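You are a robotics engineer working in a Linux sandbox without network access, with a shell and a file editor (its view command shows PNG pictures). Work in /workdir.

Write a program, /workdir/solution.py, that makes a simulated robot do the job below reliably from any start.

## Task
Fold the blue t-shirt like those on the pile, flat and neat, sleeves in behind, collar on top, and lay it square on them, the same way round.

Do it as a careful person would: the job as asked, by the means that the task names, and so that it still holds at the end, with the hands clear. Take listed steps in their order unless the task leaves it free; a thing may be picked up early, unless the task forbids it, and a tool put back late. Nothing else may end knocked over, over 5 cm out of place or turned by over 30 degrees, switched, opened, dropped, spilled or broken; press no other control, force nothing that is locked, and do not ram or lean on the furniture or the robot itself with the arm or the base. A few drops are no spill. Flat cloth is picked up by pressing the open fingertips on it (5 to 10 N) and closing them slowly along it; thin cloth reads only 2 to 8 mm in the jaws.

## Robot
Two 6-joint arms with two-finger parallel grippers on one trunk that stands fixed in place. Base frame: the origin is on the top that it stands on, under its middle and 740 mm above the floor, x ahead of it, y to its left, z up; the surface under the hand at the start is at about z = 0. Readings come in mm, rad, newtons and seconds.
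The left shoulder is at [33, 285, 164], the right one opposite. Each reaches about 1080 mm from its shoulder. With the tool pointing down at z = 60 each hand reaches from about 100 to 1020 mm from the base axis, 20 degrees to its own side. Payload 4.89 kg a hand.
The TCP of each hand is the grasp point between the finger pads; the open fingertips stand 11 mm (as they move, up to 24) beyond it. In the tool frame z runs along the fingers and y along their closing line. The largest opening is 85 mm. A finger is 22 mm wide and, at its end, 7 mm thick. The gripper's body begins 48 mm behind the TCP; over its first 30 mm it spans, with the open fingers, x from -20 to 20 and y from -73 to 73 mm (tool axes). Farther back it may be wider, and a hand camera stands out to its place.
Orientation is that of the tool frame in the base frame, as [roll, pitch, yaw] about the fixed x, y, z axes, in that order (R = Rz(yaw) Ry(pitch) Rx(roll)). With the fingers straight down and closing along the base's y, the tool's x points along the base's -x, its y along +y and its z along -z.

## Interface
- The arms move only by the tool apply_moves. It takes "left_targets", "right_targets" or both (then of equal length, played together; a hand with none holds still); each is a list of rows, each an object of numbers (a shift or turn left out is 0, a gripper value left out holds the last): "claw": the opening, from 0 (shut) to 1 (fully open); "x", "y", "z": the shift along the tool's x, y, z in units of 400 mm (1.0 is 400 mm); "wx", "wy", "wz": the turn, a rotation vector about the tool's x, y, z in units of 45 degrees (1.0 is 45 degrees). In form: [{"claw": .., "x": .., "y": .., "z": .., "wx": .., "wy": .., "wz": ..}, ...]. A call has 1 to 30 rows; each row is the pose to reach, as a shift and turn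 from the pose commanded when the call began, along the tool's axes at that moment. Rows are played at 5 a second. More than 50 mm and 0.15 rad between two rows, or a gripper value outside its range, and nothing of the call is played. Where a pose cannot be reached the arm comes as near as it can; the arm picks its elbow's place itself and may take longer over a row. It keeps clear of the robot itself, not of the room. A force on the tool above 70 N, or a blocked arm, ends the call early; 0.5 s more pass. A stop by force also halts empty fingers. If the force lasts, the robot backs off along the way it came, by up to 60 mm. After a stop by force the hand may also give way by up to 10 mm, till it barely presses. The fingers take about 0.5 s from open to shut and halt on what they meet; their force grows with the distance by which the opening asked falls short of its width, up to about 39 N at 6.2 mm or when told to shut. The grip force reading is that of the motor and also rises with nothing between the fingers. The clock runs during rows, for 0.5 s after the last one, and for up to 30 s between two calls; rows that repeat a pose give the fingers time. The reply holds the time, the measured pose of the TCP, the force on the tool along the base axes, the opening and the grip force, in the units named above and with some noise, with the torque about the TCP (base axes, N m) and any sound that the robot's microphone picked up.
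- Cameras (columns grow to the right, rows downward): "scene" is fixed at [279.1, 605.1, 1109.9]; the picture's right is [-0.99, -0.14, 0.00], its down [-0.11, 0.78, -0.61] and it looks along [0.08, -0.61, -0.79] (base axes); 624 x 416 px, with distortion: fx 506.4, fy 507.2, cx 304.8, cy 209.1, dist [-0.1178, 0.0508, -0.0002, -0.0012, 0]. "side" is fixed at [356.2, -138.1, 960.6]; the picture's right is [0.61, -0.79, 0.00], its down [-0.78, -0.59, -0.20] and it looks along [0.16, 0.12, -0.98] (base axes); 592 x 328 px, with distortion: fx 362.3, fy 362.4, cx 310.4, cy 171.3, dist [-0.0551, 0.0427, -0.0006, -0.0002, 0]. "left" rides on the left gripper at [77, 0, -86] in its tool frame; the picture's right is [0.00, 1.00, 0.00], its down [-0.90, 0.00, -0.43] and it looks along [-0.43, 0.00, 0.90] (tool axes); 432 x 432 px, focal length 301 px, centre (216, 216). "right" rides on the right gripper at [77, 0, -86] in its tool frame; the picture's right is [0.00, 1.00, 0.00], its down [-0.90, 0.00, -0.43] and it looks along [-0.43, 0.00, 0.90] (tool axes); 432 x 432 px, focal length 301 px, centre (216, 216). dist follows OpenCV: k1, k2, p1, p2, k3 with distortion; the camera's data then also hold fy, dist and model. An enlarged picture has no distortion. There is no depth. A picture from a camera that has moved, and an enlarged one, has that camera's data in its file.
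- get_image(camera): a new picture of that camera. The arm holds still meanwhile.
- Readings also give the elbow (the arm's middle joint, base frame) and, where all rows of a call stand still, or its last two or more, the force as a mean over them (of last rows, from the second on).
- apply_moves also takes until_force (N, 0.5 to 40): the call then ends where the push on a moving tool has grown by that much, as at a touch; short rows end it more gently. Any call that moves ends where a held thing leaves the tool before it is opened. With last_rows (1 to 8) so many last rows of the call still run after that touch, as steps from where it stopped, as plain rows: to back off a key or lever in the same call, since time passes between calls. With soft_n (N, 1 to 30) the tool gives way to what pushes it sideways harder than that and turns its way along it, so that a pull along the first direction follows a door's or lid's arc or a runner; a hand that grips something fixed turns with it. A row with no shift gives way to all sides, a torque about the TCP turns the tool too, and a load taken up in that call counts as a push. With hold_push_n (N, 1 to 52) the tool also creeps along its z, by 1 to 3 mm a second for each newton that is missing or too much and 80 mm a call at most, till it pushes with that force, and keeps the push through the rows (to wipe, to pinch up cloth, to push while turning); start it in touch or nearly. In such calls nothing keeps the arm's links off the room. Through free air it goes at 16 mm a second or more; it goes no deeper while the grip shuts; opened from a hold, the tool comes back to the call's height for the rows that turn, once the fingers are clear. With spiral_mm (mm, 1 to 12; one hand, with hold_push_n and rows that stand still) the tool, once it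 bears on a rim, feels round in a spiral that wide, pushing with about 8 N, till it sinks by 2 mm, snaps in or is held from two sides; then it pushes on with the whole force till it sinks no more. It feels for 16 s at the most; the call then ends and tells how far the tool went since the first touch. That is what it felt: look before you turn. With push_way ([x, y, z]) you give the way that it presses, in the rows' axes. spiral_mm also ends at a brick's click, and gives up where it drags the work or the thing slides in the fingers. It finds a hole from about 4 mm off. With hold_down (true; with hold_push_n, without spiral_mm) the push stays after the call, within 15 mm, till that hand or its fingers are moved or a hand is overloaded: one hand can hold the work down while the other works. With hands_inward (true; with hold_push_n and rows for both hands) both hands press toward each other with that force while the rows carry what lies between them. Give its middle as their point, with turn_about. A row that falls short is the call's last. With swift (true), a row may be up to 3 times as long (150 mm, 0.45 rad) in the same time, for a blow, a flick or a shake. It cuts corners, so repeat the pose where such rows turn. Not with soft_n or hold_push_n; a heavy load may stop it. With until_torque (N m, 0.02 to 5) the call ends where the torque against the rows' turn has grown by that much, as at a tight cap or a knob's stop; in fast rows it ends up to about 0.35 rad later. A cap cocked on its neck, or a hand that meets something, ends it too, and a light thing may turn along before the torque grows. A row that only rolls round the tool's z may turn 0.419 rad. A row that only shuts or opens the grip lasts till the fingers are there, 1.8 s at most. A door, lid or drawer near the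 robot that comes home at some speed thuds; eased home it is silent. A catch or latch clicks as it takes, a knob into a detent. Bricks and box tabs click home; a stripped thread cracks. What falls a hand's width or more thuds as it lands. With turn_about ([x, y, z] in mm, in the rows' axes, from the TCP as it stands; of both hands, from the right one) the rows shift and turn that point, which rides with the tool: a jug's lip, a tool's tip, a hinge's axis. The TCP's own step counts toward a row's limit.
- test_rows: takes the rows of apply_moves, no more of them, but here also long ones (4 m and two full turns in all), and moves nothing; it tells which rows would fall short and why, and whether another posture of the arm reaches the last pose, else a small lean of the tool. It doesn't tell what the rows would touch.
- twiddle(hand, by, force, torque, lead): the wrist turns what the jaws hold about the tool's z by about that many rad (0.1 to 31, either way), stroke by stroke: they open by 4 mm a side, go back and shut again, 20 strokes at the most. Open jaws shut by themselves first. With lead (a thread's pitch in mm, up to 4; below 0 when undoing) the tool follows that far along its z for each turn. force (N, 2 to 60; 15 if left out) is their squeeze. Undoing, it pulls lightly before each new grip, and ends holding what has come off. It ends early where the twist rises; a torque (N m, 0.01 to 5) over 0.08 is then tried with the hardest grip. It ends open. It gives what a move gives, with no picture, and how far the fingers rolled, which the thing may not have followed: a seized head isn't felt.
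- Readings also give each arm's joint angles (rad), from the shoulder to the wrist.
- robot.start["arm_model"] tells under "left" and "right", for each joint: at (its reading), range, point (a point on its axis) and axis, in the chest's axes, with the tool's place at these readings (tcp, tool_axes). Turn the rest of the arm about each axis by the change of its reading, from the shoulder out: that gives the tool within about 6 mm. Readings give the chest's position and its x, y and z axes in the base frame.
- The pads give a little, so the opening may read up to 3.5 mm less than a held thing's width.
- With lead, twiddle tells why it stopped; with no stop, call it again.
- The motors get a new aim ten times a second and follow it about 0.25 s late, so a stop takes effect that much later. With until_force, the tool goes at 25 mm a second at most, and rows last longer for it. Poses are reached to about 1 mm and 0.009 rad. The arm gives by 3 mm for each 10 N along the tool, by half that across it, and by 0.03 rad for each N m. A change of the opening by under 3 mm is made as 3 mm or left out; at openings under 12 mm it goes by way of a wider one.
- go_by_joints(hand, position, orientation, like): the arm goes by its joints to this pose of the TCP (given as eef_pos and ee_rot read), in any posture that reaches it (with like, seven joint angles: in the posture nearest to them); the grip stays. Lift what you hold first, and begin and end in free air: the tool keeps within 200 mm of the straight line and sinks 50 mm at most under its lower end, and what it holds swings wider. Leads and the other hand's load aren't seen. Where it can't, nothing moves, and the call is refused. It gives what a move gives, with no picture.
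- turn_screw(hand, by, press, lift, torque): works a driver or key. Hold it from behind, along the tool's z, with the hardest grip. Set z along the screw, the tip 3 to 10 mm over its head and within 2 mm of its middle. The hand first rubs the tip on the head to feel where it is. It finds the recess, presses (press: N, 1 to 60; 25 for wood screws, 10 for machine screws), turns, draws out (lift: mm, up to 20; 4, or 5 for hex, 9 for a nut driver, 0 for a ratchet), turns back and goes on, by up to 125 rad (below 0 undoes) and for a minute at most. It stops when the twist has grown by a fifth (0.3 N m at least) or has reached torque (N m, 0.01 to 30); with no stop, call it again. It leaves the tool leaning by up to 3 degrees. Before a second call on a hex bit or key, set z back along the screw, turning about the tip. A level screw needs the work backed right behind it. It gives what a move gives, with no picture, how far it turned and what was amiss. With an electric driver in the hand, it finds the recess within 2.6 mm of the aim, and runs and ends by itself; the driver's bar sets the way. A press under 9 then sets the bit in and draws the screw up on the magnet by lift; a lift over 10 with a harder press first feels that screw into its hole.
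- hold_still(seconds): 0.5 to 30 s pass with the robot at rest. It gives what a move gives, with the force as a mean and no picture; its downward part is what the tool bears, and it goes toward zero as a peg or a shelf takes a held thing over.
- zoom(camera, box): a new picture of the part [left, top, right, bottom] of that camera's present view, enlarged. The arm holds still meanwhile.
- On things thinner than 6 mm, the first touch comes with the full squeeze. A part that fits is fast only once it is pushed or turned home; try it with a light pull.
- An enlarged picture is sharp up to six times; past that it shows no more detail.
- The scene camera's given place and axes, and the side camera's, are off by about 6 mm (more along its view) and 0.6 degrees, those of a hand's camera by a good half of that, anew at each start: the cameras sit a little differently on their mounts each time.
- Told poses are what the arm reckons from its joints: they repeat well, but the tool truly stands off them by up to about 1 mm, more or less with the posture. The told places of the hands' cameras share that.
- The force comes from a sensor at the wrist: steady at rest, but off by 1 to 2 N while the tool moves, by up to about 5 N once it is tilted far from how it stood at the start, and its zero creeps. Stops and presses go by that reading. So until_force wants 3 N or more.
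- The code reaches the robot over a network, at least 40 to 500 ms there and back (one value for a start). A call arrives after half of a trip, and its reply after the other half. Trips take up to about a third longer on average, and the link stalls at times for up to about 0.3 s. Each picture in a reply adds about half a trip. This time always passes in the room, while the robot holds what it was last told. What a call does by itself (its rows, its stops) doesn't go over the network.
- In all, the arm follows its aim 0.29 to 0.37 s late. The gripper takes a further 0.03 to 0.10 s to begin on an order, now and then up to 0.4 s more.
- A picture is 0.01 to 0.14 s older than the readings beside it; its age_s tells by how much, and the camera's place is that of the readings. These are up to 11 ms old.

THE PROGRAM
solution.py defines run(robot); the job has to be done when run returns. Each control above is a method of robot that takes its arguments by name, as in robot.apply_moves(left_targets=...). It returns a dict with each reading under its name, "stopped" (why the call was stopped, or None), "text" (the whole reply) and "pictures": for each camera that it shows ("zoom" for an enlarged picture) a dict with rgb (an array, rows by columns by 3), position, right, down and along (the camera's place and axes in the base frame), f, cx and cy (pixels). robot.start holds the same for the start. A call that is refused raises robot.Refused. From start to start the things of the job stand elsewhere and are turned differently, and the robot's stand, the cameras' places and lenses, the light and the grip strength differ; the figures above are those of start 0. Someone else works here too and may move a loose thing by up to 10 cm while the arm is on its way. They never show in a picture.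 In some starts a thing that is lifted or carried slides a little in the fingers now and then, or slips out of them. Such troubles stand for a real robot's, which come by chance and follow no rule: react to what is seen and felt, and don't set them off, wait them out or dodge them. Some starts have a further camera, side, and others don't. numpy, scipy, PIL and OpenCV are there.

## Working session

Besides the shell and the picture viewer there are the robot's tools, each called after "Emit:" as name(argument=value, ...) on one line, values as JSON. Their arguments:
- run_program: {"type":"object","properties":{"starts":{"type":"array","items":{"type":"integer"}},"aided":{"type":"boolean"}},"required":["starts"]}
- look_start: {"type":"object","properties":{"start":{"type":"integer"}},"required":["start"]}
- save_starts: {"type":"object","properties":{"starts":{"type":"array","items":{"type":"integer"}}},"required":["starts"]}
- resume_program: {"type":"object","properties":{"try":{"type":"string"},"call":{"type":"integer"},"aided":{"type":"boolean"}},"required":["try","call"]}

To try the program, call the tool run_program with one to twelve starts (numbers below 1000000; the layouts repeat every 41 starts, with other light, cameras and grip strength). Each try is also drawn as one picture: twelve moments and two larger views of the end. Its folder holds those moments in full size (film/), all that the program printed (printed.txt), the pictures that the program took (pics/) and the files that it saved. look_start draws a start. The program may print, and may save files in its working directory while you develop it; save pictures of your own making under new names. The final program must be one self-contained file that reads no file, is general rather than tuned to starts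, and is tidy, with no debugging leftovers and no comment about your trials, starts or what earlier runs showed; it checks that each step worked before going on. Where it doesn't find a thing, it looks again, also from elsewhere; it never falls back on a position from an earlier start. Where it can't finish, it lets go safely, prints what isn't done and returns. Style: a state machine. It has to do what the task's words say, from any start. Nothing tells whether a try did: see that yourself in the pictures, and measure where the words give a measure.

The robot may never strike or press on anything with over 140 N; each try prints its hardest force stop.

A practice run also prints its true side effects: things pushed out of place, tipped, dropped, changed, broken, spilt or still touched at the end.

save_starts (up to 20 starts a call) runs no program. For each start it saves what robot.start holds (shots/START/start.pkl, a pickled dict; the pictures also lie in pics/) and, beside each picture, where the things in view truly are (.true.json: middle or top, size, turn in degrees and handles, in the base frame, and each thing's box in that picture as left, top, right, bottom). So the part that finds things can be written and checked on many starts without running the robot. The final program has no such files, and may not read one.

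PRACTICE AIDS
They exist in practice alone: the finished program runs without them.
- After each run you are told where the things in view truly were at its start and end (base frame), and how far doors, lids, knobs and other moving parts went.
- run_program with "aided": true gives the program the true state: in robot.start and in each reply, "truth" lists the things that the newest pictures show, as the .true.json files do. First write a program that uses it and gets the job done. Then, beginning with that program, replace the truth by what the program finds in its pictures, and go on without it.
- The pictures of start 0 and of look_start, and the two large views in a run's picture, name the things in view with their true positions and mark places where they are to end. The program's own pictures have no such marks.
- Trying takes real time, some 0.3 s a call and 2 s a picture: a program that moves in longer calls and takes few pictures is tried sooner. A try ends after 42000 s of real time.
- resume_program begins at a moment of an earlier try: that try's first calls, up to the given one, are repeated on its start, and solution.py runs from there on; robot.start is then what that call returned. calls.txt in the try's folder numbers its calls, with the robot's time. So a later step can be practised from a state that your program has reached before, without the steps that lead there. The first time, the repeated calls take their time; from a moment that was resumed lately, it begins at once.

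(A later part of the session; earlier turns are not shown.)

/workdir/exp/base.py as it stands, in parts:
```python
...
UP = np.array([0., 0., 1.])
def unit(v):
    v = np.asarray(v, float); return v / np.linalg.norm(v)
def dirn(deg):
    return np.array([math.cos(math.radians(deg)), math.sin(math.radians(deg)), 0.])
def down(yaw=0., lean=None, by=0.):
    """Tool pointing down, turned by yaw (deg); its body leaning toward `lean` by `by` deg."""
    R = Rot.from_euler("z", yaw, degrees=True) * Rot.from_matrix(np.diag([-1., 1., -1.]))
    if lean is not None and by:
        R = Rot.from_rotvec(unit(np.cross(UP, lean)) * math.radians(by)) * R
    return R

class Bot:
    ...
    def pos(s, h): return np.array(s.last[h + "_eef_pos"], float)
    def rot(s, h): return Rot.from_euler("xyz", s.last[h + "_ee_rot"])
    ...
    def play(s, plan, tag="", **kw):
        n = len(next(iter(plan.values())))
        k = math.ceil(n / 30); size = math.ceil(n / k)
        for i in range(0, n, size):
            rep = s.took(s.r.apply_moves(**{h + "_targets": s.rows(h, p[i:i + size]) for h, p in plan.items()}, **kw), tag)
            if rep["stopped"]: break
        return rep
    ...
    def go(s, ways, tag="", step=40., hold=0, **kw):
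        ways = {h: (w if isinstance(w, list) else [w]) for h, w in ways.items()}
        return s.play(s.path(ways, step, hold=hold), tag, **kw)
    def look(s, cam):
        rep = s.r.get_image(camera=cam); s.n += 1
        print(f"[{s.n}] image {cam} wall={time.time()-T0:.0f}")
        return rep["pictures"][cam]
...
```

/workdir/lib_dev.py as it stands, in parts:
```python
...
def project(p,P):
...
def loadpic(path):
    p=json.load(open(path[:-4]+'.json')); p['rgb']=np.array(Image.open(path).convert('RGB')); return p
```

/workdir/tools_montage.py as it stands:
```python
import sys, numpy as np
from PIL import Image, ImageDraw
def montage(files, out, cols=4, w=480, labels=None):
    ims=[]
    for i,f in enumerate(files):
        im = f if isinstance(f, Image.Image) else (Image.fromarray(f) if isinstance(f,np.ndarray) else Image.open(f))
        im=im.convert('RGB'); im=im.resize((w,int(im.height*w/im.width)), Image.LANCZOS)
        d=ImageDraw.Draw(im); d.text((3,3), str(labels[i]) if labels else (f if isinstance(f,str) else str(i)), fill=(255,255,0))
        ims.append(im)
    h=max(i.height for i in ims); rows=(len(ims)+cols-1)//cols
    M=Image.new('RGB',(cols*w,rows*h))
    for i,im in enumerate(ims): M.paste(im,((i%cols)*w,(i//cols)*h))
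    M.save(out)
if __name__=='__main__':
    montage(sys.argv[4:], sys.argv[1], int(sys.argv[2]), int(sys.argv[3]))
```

View /workdir/runs/005_start0/film.png

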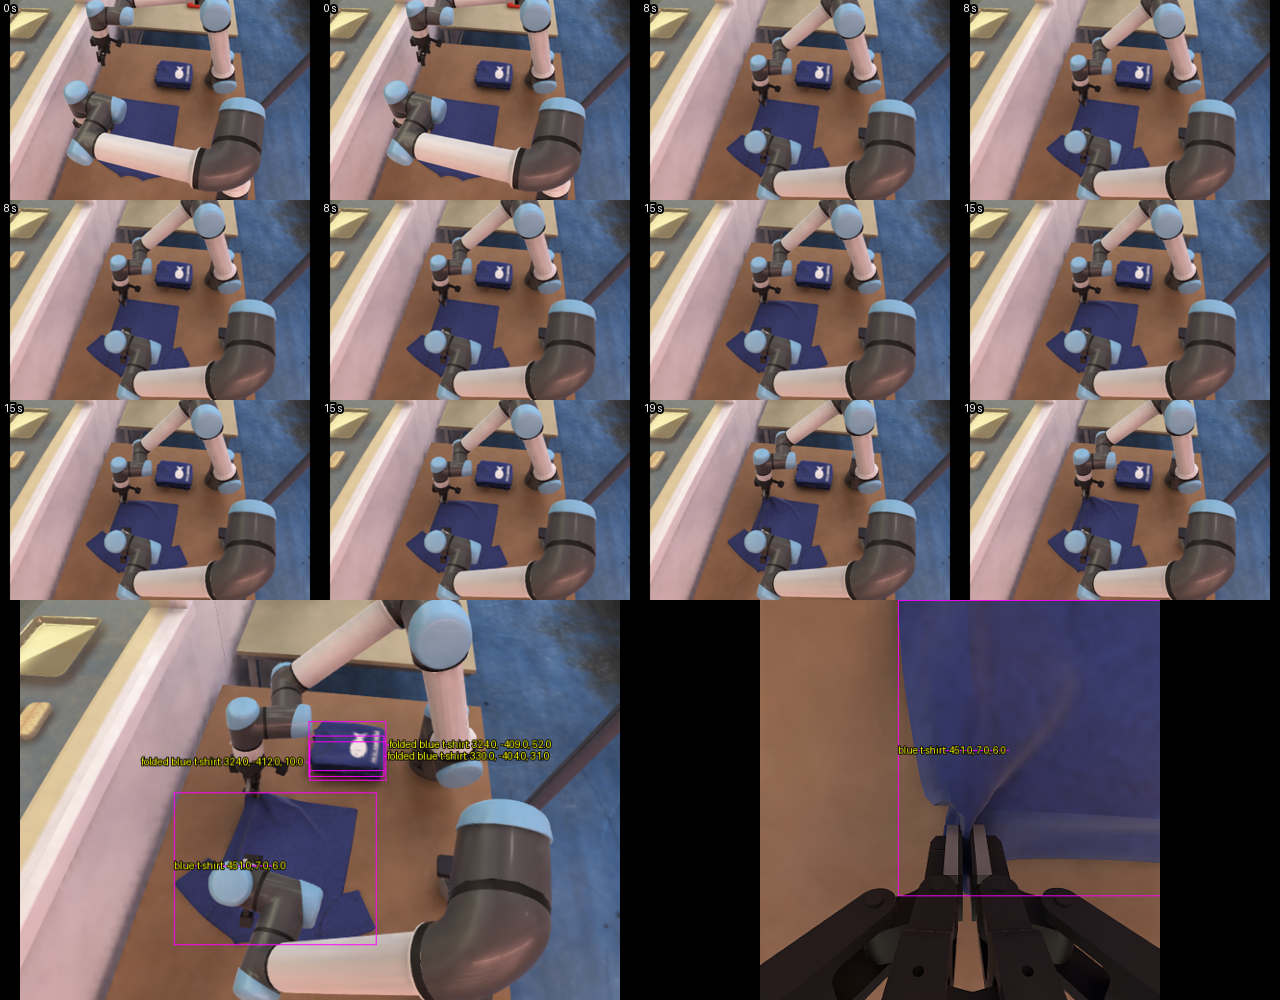

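View /workdir/tmp/m1.png

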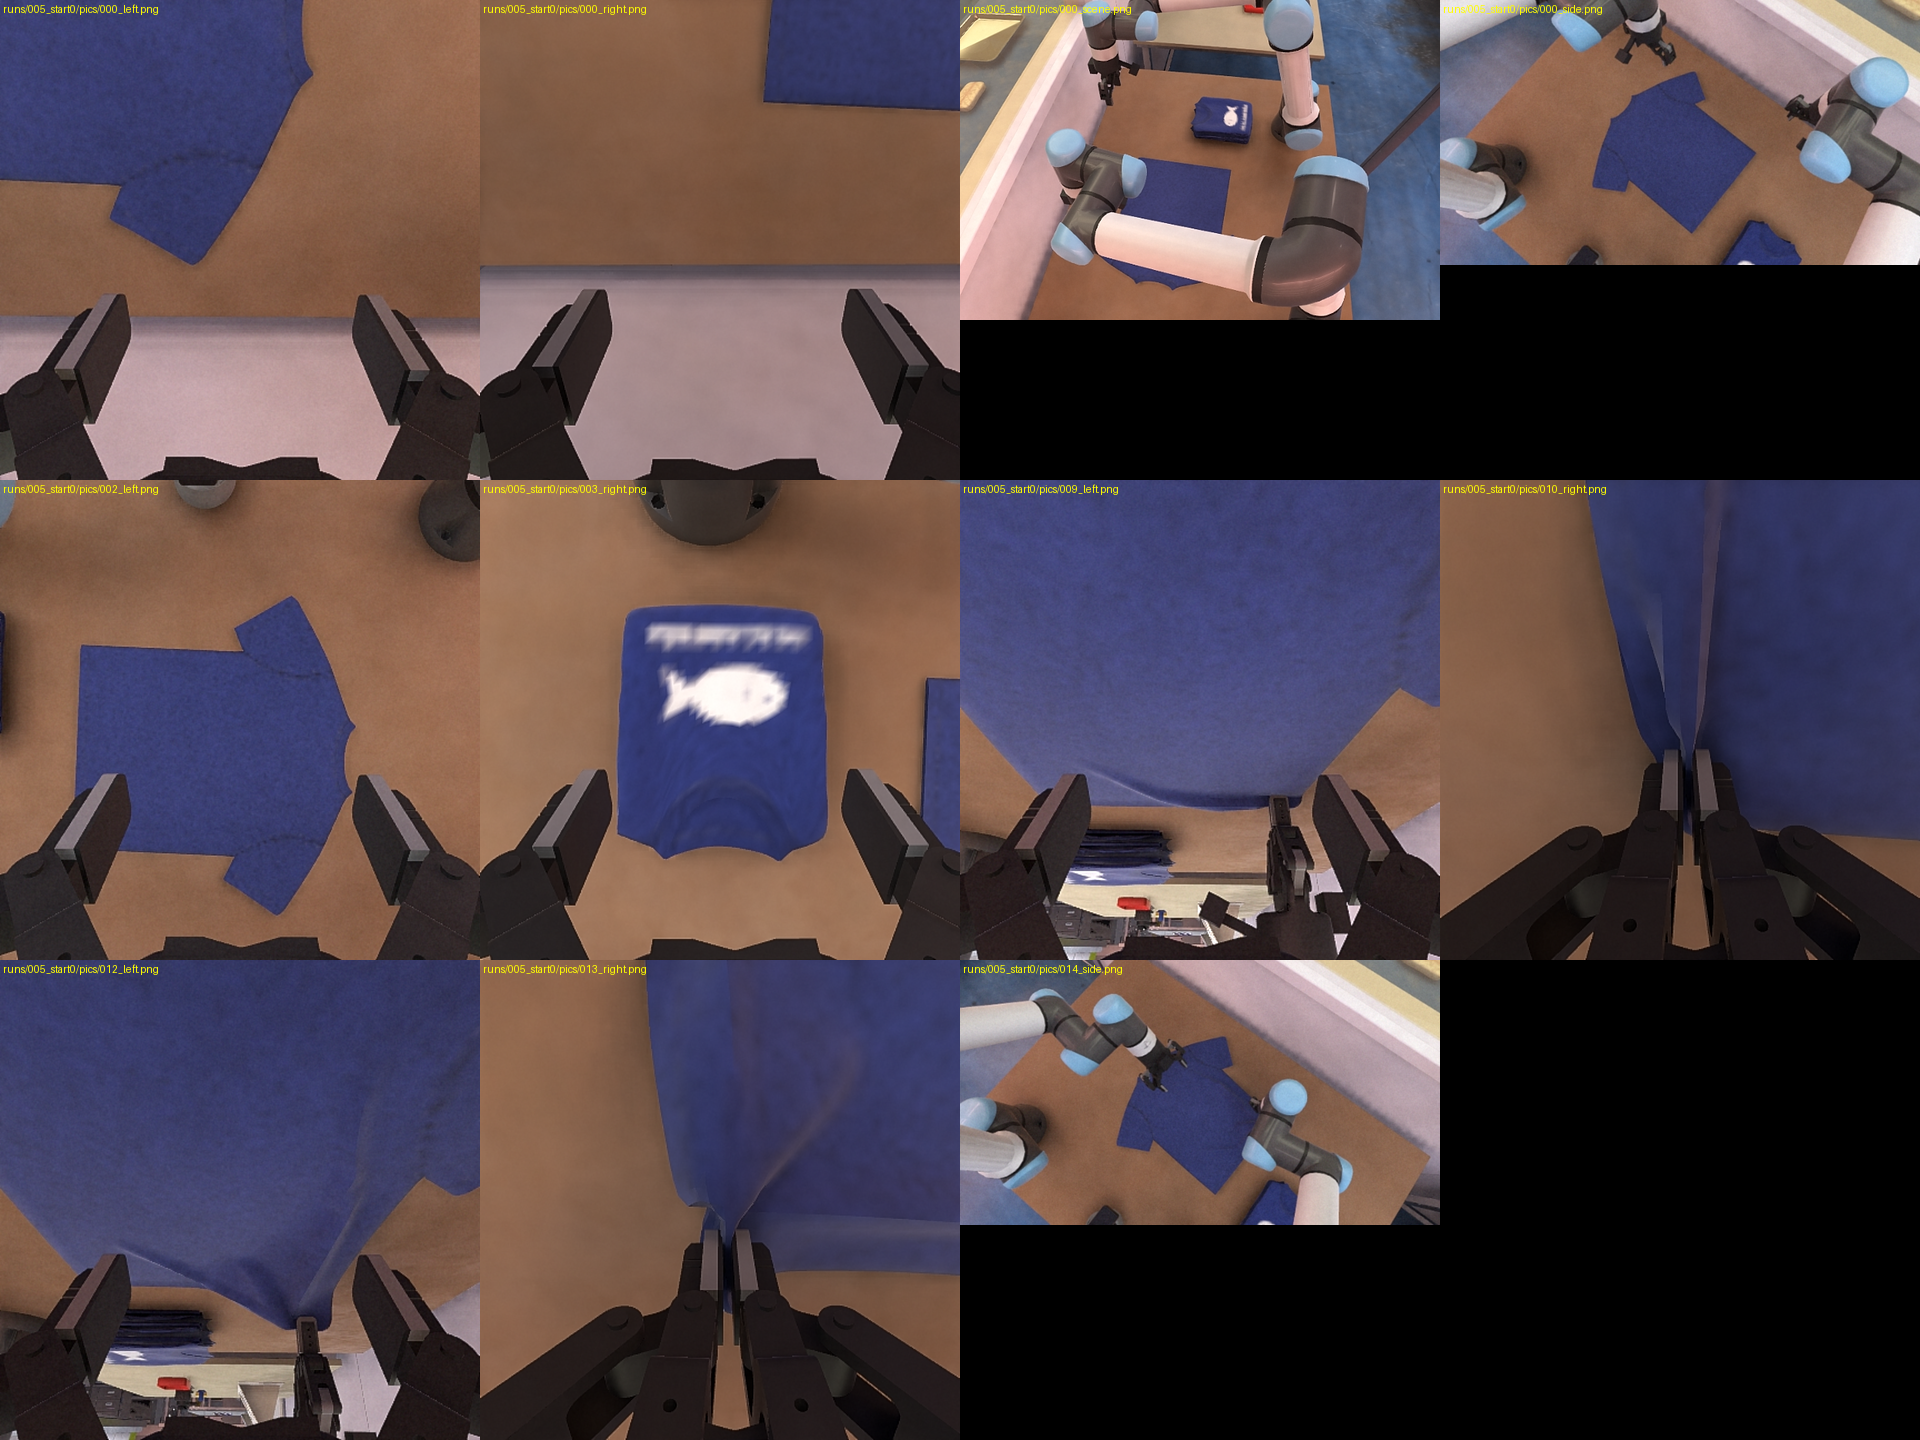

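```bash
cd /workdir; cat >> lib_dev.py <<'E'
def ortho_frame(p,origin,ang,z,ur,vr,res=1.):
    """image with u up, v to the left"""
    a=np.radians(ang); U=np.array([np.cos(a),np.sin(a)]); V=np.array([-np.sin(a),np.cos(a)])
    us=np.arange(ur[1],ur[0],-res); vs=np.arange(vr[1],vr[0],-res)
    A,B=np.meshgrid(us,vs,indexing='ij')
    P=np.array(origin)[:2]+A[...,None]*U+B[...,None]*V
    u,v=project(p,np.concatenate([P,np.full(A.shape+(1,),z)],-1))
    return cv2.remap(np.ascontiguousarray(p['rgb']),u.astype('f4'),v.astype('f4'),cv2.INTER_CUBIC)
def grid(im,ur,vr,res,step=50,col=(255,255,0)):
    im=im.copy(); o=im.copy()
    for u in range(int(np.ceil(ur[0]/step))*step,int(ur[1]),step):
        r=int((ur[1]-u)/res); cv2.line(o,(0,r),(im.shape[1],r),col,1); cv2.putText(im,str(u),(2,r-2),0,0.4,col,1); cv2.putText(o,str(u),(2,r-2),0,0.4,col,1)
    for v in range(int(np.ceil(vr[0]/step))*step,int(vr[1]),step):
        c=int((vr[1]-v)/res); cv2.line(o,(c,0),(c,im.shape[0]),col,1); cv2.putText(im,str(v),(c+2,12),0,0.4,col,1); cv2.putText(o,str(v),(c+2,12),0,0.4,col,1)
    return cv2.addWeighted(im,0.75,o,0.25,0)
E
python3 - <<'E'
from lib_dev import *
p=loadpic('runs/005_start0/pics/002_left.png')
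ur=(-50,500);vr=(-300,300)
a=ortho_frame(p,(436.5,-207),87.6,4,ur,vr,0.6)
m=(a[...,2].astype(int)-a[...,0]>10).astype('u1')
c=max(cv2.findContours(m,cv2.RETR_EXTERNAL,cv2.CHAIN_APPROX_NONE)[0],key=len)
q=cv2.approxPolyDP(c,2.5,True)[:,0]
print([(round(ur[1]-r*.6),round(vr[1]-cc*.6)) for cc,r in q])
a=grid(a,ur,vr,0.6)
p=loadpic('runs/005_start0/pics/003_right.png')
ur2=(-180,180);vr2=(-150,150)
b=grid(ortho_frame(p,(324,-409),-2,60,ur2,vr2,0.4),ur2,vr2,0.4)
M=np.zeros((max(a.shape[0],b.shape[0]),a.shape[1]+b.shape[1],3),'u1');M[:a.shape[0],:a.shape[1]]=a;M[:b.shape[0],a.shape[1]:]=b
Image.fromarray(M).save('tmp/m1.png')
E
```

```text
[(349, 250), (341, 256), (336, 255), (253, 203), (252, 200), (267, 169), (265, 165), (11, 165), (9, 163), (7, 154), (7, -76), (10, -77), (24, -66), (34, -63), (47, -43), (52, -39), (82, -39), (85, -42), (96, -87), (96, -107), (79, -156), (79, -160), (249, -161), (264, -163), (265, -167), (251, -197), (252, -203), (336, -255), (343, -252), (349, -245), (386, -184), (405, -148), (434, -74), (441, -62), (449, -53), (438, -31), (435, -10), (435, 12), (440, 37), (450, 53), (437, 69), (405, 151), (396, 169)]
```

View /workdir/tmp/m1.png

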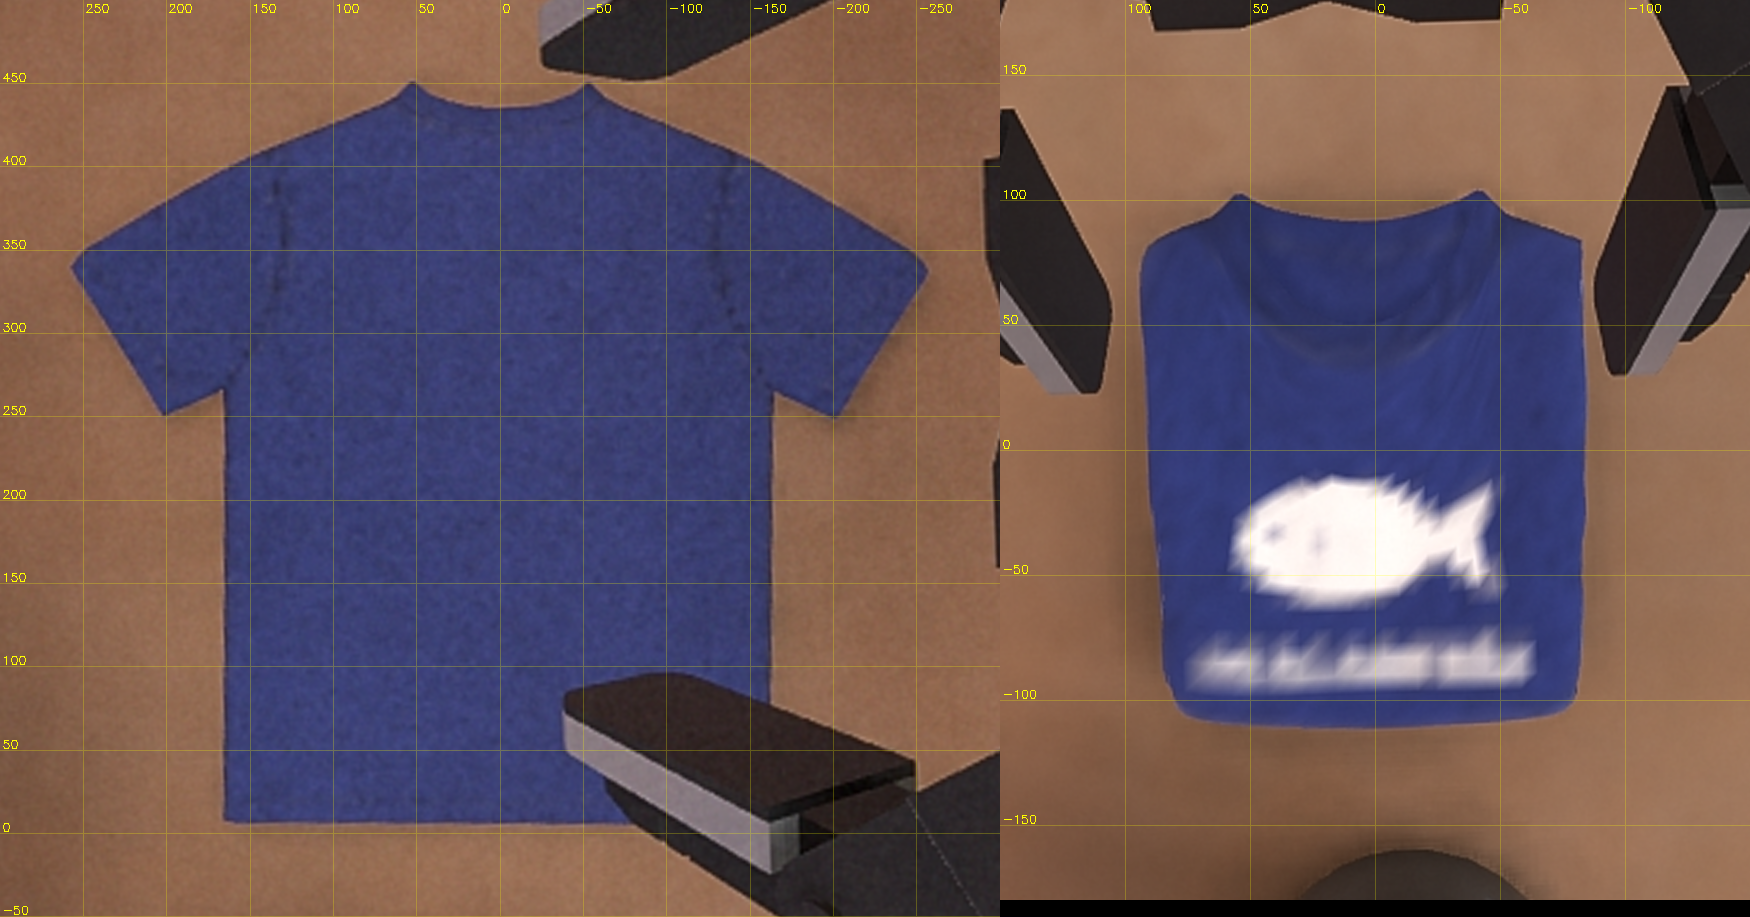

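```bash
cd /workdir; cat > exp/cloth.py <<'E'
TIP = 24.
def tip_len(w):
    return float(np.interp(w, [0, 20, 40, 60, 85], [24, 23.7, 22, 18.5, 11]))
def closing(out, cam):
    """Tool down, closing along `out`, camera on the side of `cam`."""
    x = np.cross(UP, out); x = unit(x if x @ cam > 0 else -x); z = -UP
    return Rot.from_matrix(np.column_stack([x, np.cross(z, x), z]))
def leaned(R, toward, deg):
    return Rot.from_rotvec(unit(np.cross(UP, toward)) * math.radians(deg)) * R
def tcp(tip, R, w=0):
    return np.asarray(tip, float) - R.apply([0, 0, tip_len(w)])

def pinch(b, spots, w=34., z=4., push=7., high=70., dw=4.):
    """spots: hand -> (inner point, out dir, R)"""
    b.go({h: (p + o * w / 2 + UP * (high + tip_len(w)), R, w) for h, (p, o, R) in spots.items()}, "over")
    b.go({h: (p + o * w / 2 + UP * (z + 3 + tip_len(w)), R, w) for h, (p, o, R) in spots.items()}, "down", step=20)
    plan = {}
    ws = [w] * 5 + list(np.arange(w - dw, 3, -dw)) + [0, 0, 0]
    for h, (p, o, R) in spots.items():
        z0 = b.pos(h)[2]
        plan[h] = [(p * [1, 1, 0] + o * max(c, 3) / 2 + UP * z0, R, c) for c in ws]
    return b.play(plan, "pinch", hold_push_n=push)

def fold(b, spots, ends, lean=40., k=0.75, h_end=10., n=14):
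    plan = {}
    for h, (p, o, R) in spots.items():
        e = ends[h]; r = np.linalg.norm(e - p) / 2; rows = []
        for i in range(1, n + 1):
            th = math.pi * i / n; s = (1 - math.cos(th)) / 2
            Ri = leaned(R, -o, lean * i / n)
            tip = p + (e - p) * s + UP * (k * r * math.sin(th) + 3 + (h_end - 3) * s)
            rows.append((tcp(tip, Ri), Ri, 0))
        plan[h] = rows
    return b.play(plan, "fold")

def release(b, spots, w=24., back=45.):
    plan = {}
    for h, (p, o, R0) in spots.items():
        P, R = b.pos(h), b.rot(h); y = R.apply([0, 1, 0]); y = y if y[2] > 0 else -y; z = R.apply([0, 0, 1])
        rows = [(P + y * (c - 3) / 2, R, c) for c in (w / 2, w, w, w)]
        Q = rows[-1][0]
        rows += [(Q - o * back * 0.8 * f + UP * back * 0.5 * f, R, w) for f in (.2, .4, .6, .8, 1)]
        Q = rows[-1][0]
        rows += [(Q + UP * 30 * f, R, w) for f in (1, 2)]
        plan[h] = rows
    return b.play(plan, "release")

X = np.array([1., 0, 0]); Y = np.array([0, 1., 0])
def top_view(b, at, z=380):
    b.go({"left": (np.array([at[0] + 10, at[1], z]), down(0, X, 25), 85), "right": ([420, -330, 250], down(0), 85)}, "view", step=48)
    return b.look("left")
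E
cat > exp/e2.py <<'E'
def run(robot):
    b = Bot(robot)
    O = np.array([436.5, -207, 0]); U = dirn(87.6); V = dirn(177.6)
    at = lambda u, v: O + U * u + V * v
    for sg in (-1, 1):
        o = V * sg
        spots = {"left": (at(328, sg * 219), o, closing(o, U)), "right": (at(22, sg * 135), o, closing(o, -U))}
        pinch(b, spots)
        b.look("left"); b.look("right")
        ends = {"left": at(328, sg * (191 - 219)), "right": at(22, sg * (191 - 135))}
        fold(b, spots, ends)
        b.look("left"); b.look("right")
        release(b, spots)
        b.look("left"); b.look("right")
        top_view(b, at(230, 0))
E
cat exp/base.py exp/cloth.py exp/e2.py > solution.py
```

```text
(no output)
```

Emit:
run_program(starts=[0], aided=true)

```text
start 0: the program ran to its end; ended at 45 s after 26 calls; force stops 0; side effects: none; picture: runs/006_start0/film.png
truly, at the start (base frame, mm): blue t-shirt middle [446.0, 24.0, 2.0], its own corners (two of the hem, then the upper outer ends) [[603.0, -214.0, 2.0], [270.0, -200.0, 2.0], [199.0, 149.0, 3.0], [703.0, 128.0, 3.0]], the middle of its top edge [455.0, 227.0, 2.0], 100% lying open; folded blue t-shirt middle [324.0, -409.0, 52.0], turned -92.0 degrees; folded blue t-shirt middle [330.0, -404.0, 31.0], turned -90.0 degrees
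truly, at the end (base frame, mm): blue t-shirt middle [442.0, 22.0, 7.0], its own corners (two of the hem, then the upper outer ends) [[472.0, -209.0, 18.0], [382.0, -198.0, 15.0], [484.0, 130.0, 19.0], [419.0, 126.0, 18.0]], the middle of its top edge [458.0, 223.0, 2.0], 55% lying open; folded blue t-shirt middle [324.0, -409.0, 52.0], turned -92.0 degrees; folded blue t-shirt middle [330.0, -404.0, 31.0], turned -90.0 degrees; folded blue t-shirt middle [324.0, -412.0, 10.0], turned -93.0 degrees
.0, 2.567, 2.522, 1.566, -0.991]
     right [301.3, -178.8, 26.5] F [-0.2, 0.2, 3.8] open 3.1 9.1 q [0.38, -0.031, 0.0, 2.564, 2.541, 1.569, -1.155]
     truth {'name': 'blue t-shirt', 'centre': [415.0, 23.0, 4.0], 'corners': [[528.0, -212.0, 10.0], [538.0, 217.0, 5.0], [231.0, 157.0, 3.0], [300.0, -197.0, 3.0]], 'top_z': 27.0, 'own_corners': [[471.0, -209.0, 18.0], [300.0, -197.0, 3.0], [230.0, 148.0, 9.0], [402.0, 128.0, 26.0]], 'lies_open': 0.75, 'neck': [457.0, 224.0, 2.0]}
[17] image left wall=236
[18] image right wall=243
[19] fold t=36.2 wall=306 stop=None pics=[]
     left [493.1, 118.8, 26.8] F [0.8, -1.7, 1.2] open 3.1 5.3 q [0.279, 0.642, 0.0, 1.552, 1.511, 1.421, -1.389]
     right [397.0, -184.1, 25.8] F [1.1, 0.2, 1.8] open 3.1 8.5 q [0.185, 0.422, 0.0, 1.937, 1.667, 1.422, -1.391]
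     truth {'name': 'blue t-shirt', 'centre': [442.0, 22.0, 7.0], 'corners': [[537.0, 217.0, 6.0], [364.0, 221.0, 5.0], [346.0, -205.0, 6.0], [528.0, -212.0, 10.0]], 'top_z': 22.0, 'own_corners': [[471.0, -209.0, 18.0], [381.0, -202.0, 9.0], [482.0, 138.0, 14.0], [422.0, 127.0, 16.0]], 'lies_open': 0.54, 'neck': [456.0, 223.0, 2.0]}
[20] image left wall=311
[21] image right wall=319
[22] release t=40.1 wall=354 stop=None pics=[]
     left [521.6, 117.5, 114.8] F [2.2, -1.7, -2.8] open 24.8 0.0 q [0.271, 0.595, 0.0, 1.374, 1.285, 1.428, -1.395]
     right [424.3, -185.1, 115.5] F [1.1, 0.5, 0.3] open 23.4 0.0 q [0.175, 0.33, 0.0, 1.78, 1.426, 1.429, -1.4]
     truth {'name': 'blue t-shirt', 'centre': [442.0, 22.0, 7.0], 'corners': [[539.0, 216.0, 5.0], [359.0, 216.0, 11.0], [344.0, -204.0, 13.0], [529.0, -212.0, 9.0]], 'top_z': 23.0, 'own_corners': [[472.0, -209.0, 18.0], [382.0, -198.0, 15.0], [484.0, 130.0, 19.0], [419.0, 126.0, 18.0]], 'lies_open': 0.55, 'neck': [458.0, 223.0, 2.0]}
[23] image left wall=355
[24] image right wall=355
[25] view t=44.4 wall=358 stop=None pics=[]
     left [455.3, 22.5, 379.6] F [1.6, -1.5, -2.2] open 85.0 0.0 q [0.463, 0.351, 0.0, 1.03, 0.984, 1.382, 0.426]
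     right [420.1, -329.8, 250.0] F [-0.3, -0.1, -0.1] open 85.0 0.1 q [-0.122, -0.332, 0.0, 2.093, 1.759, 1.573, -0.126]
     truth {'name': 'blue t-shirt', 'centre': [442.0, 22.0, 7.0], 'corners': [[539.0, 216.0, 5.0], [359.0, 216.0, 11.0], [344.0, -204.0, 13.0], [529.0, -212.0, 9.0]], 'top_z': 23.0, 'own_corners': [[472.0, -209.0, 18.0], [382.0, -198.0, 15.0], [484.0, 130.0, 19.0], [419.0, 126.0, 18.0]], 'lies_open': 0.55, 'neck': [458.0, 223.0, 2.0]}
[26] image left wall=359
```

```bash
cd /workdir; grep -v truth runs/006_start0/printed.txt | cut -c1-110; python3 tools_montage.py tmp/m1.png 5 400 $(ls runs/006_start0/pics/*.png | tail -n +5)
```

```text
[1] over t=3.4 wall=2 stop=None pics=[]
     left [686.2, 111.2, 92.5] F [-0.1, 0.5, -0.1] open 34.3 0.1 q [0.267, 0.595, 0.0, 1.456, 2.047, 1.574, -1
     right [588.7, -191.4, 92.4] F [0.3, -0.4, 0.3] open 33.9 0.1 q [0.173, 0.342, 0.0, 1.854, 2.194, 1.567, -
[2] down t=5.2 wall=5 stop=None pics=[]
     left [686.1, 110.4, 30.0] F [-0.3, 0.2, 0.3] open 33.9 0.2 q [0.265, 0.67, 0.0, 1.513, 2.185, 1.566, -1.3
     right [589.5, -191.5, 29.5] F [0.0, -0.2, 0.5] open 33.9 0.0 q [0.175, 0.445, 0.0, 1.909, 2.356, 1.576, -
[3] pinch t=9.1 wall=51 stop=None pics=[]
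     left [671.7, 111.3, 26.7] F [1.9, -0.2, 5.9] open 3.5 3.9 q [0.271, 0.648, 0.0, 1.567, 2.224, 1.571, -1.3
     right [575.8, -190.1, 26.8] F [1.2, 0.2, 6.3] open 4.5 12.2 q [0.178, 0.428, 0.0, 1.95, 2.379, 1.567, -1.
[4] image left wall=55
[5] image right wall=62
[6] fold t=13.5 wall=139 stop=None pics=[]
     left [405.2, 122.6, 27.6] F [-2.2, 1.0, 2.2] open 2.4 38.6 q [0.592, 0.457, 0.0, 2.552, 3.622, 1.908, -1.
     right [476.5, -186.9, 26.1] F [-1.7, 0.8, 2.6] open 3.8 12.5 q [0.356, 0.487, 0.0, 2.525, 3.667, 1.826, -
[7] image left wall=143
[8] image right wall=149
[9] release t=17.4 wall=177 stop=None pics=[]
     left [378.1, 123.5, 116.2] F [-2.1, 1.5, 1.0] open 24.1 0.2 q [0.639, 0.068, 0.0, 2.559, 3.225, 1.934, -1
     right [448.0, -186.3, 114.8] F [-1.8, 0.6, 0.6] open 23.4 0.0 q [0.391, 0.103, 0.0, 2.55, 3.299, 1.845, -
[10] image left wall=177
[11] image right wall=178
[12] view t=22.1 wall=180 stop=None pics=[]
     left [454.9, 22.7, 380.0] F [1.4, -1.0, -1.4] open 85.0 0.0 q [0.463, 0.344, 0.0, 1.037, 0.993, 1.384, 0.
     right [420.3, -329.6, 248.8] F [-0.8, -0.1, -0.3] open 85.0 0.0 q [-0.124, -0.333, 0.0, 2.096, 1.765, 1.5
[13] image left wall=181
[14] over t=26.1 wall=184 stop=None pics=[]
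     left [213.9, 132.3, 93.4] F [0.5, -0.3, 0.0] open 33.6 0.1 q [0.656, -0.272, 0.0, 2.494, 2.224, 1.571, -0
     right [286.2, -178.9, 93.1] F [0.2, -0.4, 0.1] open 34.3 0.1 q [0.4, -0.253, 0.0, 2.482, 2.225, 1.571, -1
[15] down t=27.8 wall=187 stop=None pics=[]
     left [213.9, 130.0, 29.4] F [-0.4, -0.1, 0.5] open 33.6 0.1 q [0.661, -0.075, 0.0, 2.583, 2.506, 1.571, -
     right [285.4, -178.6, 29.5] F [0.0, 0.1, 0.2] open 34.3 0.1 q [0.403, -0.068, 0.0, 2.576, 2.505, 1.573, -
[16] pinch t=31.8 wall=231 stop=None pics=[]
     left [229.9, 129.9, 26.8] F [-0.2, -0.2, 2.3] open 3.5 5.7 q [0.627, -0.044, 0.0, 2.567, 2.522, 1.566, -0
     right [301.3, -178.8, 26.5] F [-0.2, 0.2, 3.8] open 3.1 9.1 q [0.38, -0.031, 0.0, 2.564, 2.541, 1.569, -1
[17] image left wall=236
[18] image right wall=243
[19] fold t=36.2 wall=306 stop=None pics=[]
     left [493.1, 118.8, 26.8] F [0.8, -1.7, 1.2] open 3.1 5.3 q [0.279, 0.642, 0.0, 1.552, 1.511, 1.421, -1.3
     right [397.0, -184.1, 25.8] F [1.1, 0.2, 1.8] open 3.1 8.5 q [0.185, 0.422, 0.0, 1.937, 1.667, 1.422, -1.
[20] image left wall=311
[21] image right wall=319
[22] release t=40.1 wall=354 stop=None pics=[]
     left [521.6, 117.5, 114.8] F [2.2, -1.7, -2.8] open 24.8 0.0 q [0.271, 0.595, 0.0, 1.374, 1.285, 1.428, -
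     right [424.3, -185.1, 115.5] F [1.1, 0.5, 0.3] open 23.4 0.0 q [0.175, 0.33, 0.0, 1.78, 1.426, 1.429, -1.
[23] image left wall=355
[24] image right wall=355
[25] view t=44.4 wall=358 stop=None pics=[]
     left [455.3, 22.5, 379.6] F [1.6, -1.5, -2.2] open 85.0 0.0 q [0.463, 0.351, 0.0, 1.03, 0.984, 1.382, 0.4
     right [420.1, -329.8, 250.0] F [-0.3, -0.1, -0.1] open 85.0 0.1 q [-0.122, -0.332, 0.0, 2.093, 1.759, 1.5
[26] image left wall=359
```

View /workdir/tmp/m1.png

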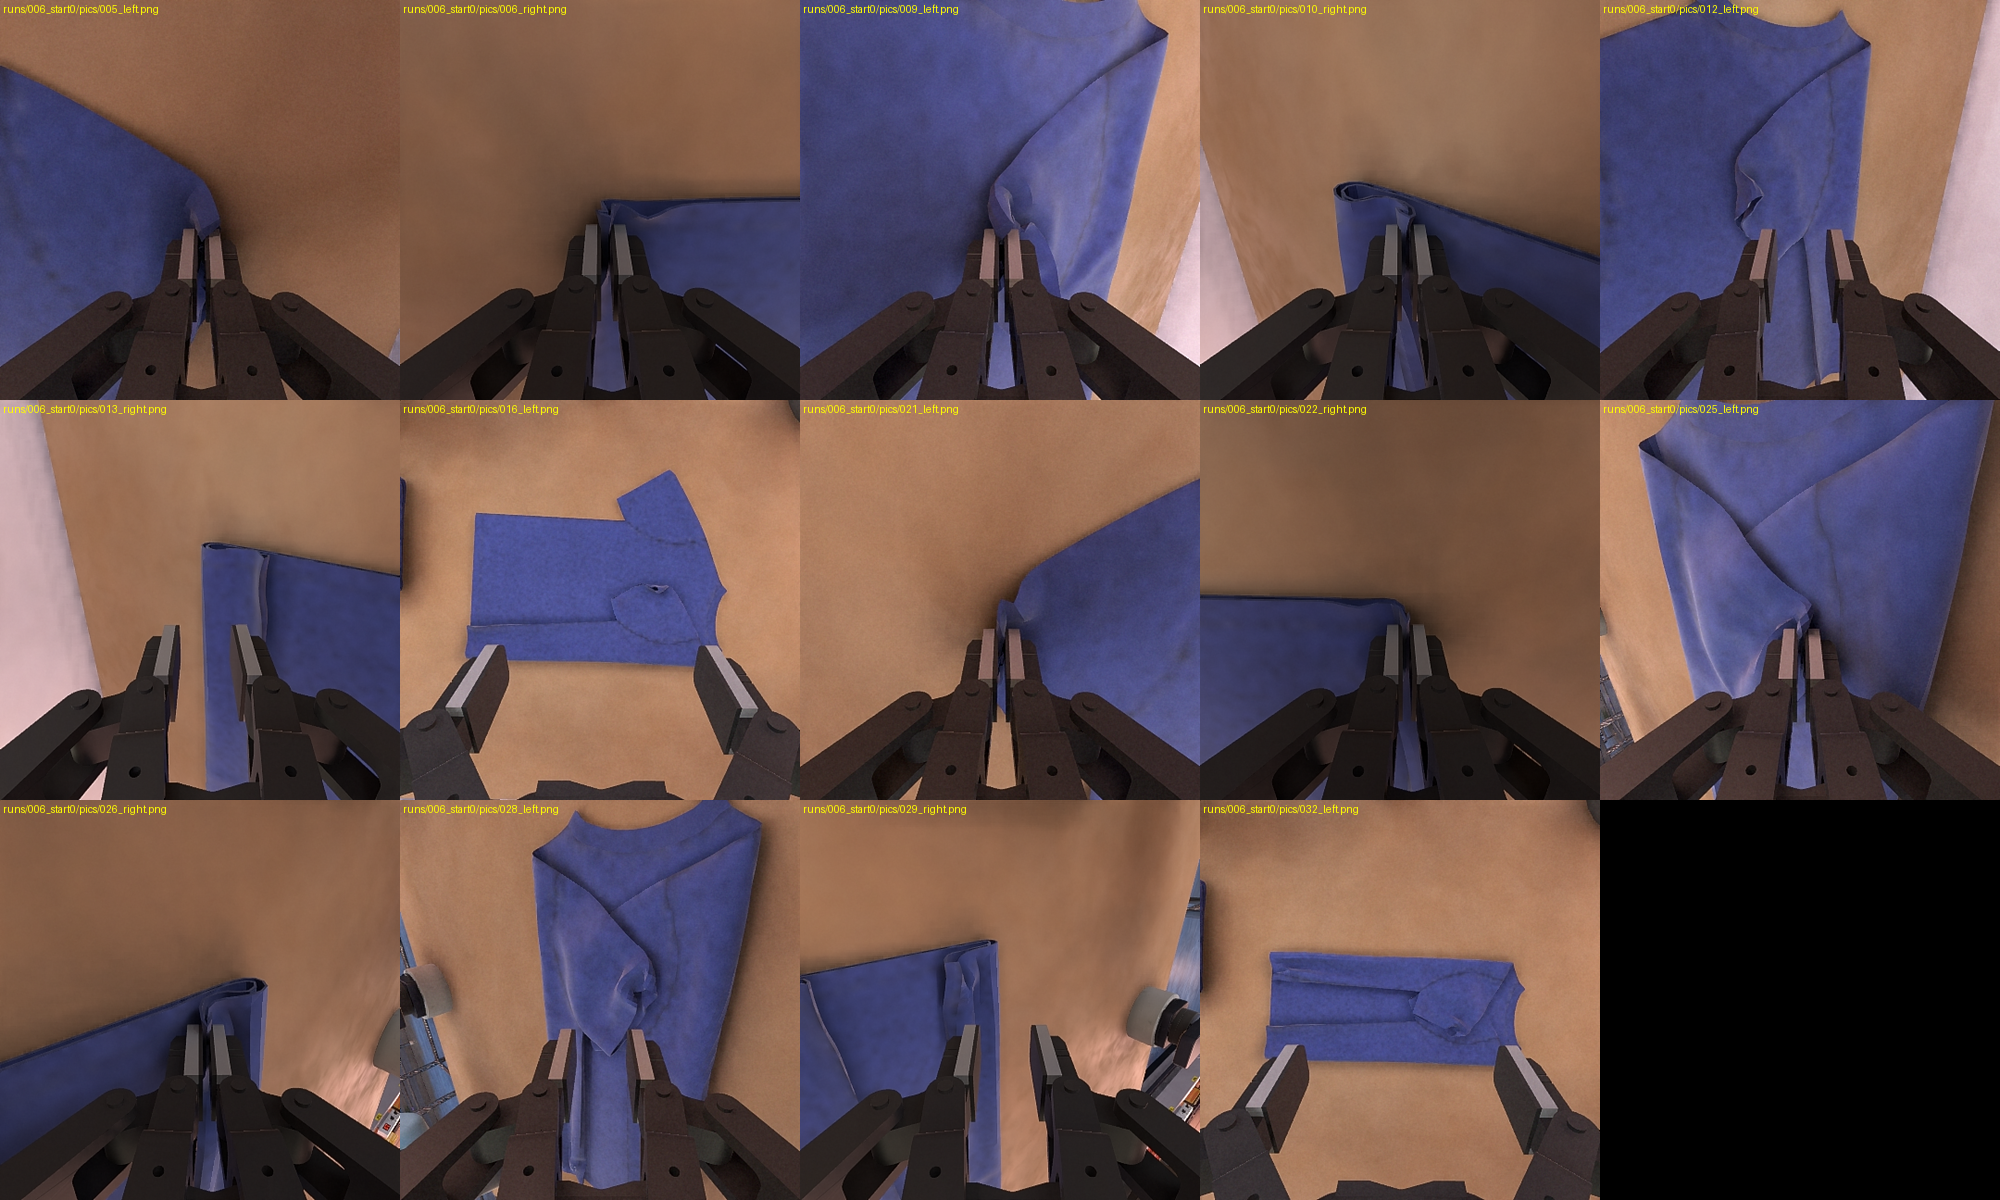

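```bash
cd /workdir; python3 - <<'E'
from lib_dev import *
from tools_montage import montage
ur=(-50,500);vr=(-200,200)
ims=[grid(ortho_frame(loadpic(f'runs/006_start0/pics/{n}.png'),(436.5,-207),87.6,8,ur,vr,0.6),ur,vr,0.6) for n in ('016_left','032_left')]
Image.fromarray(np.hstack(ims)).save('tmp/m1.png')
c=[Image.open(f'runs/006_start0/pics/{n}.png').crop(b) for n,b in [('006_right',(150,170,300,320)),('010_right',(110,160,260,310)),('013_right',(190,120,340,270)),('022_right',(130,170,280,320)),('026_right',(160,160,310,310)),('029_right',(110,130,260,280)),('012_left',(110,150,260,300)),('028_left',(170,140,320,290))]]
montage(c,'tmp/m2.png',4,450)
E
```

```text
(no output)
```

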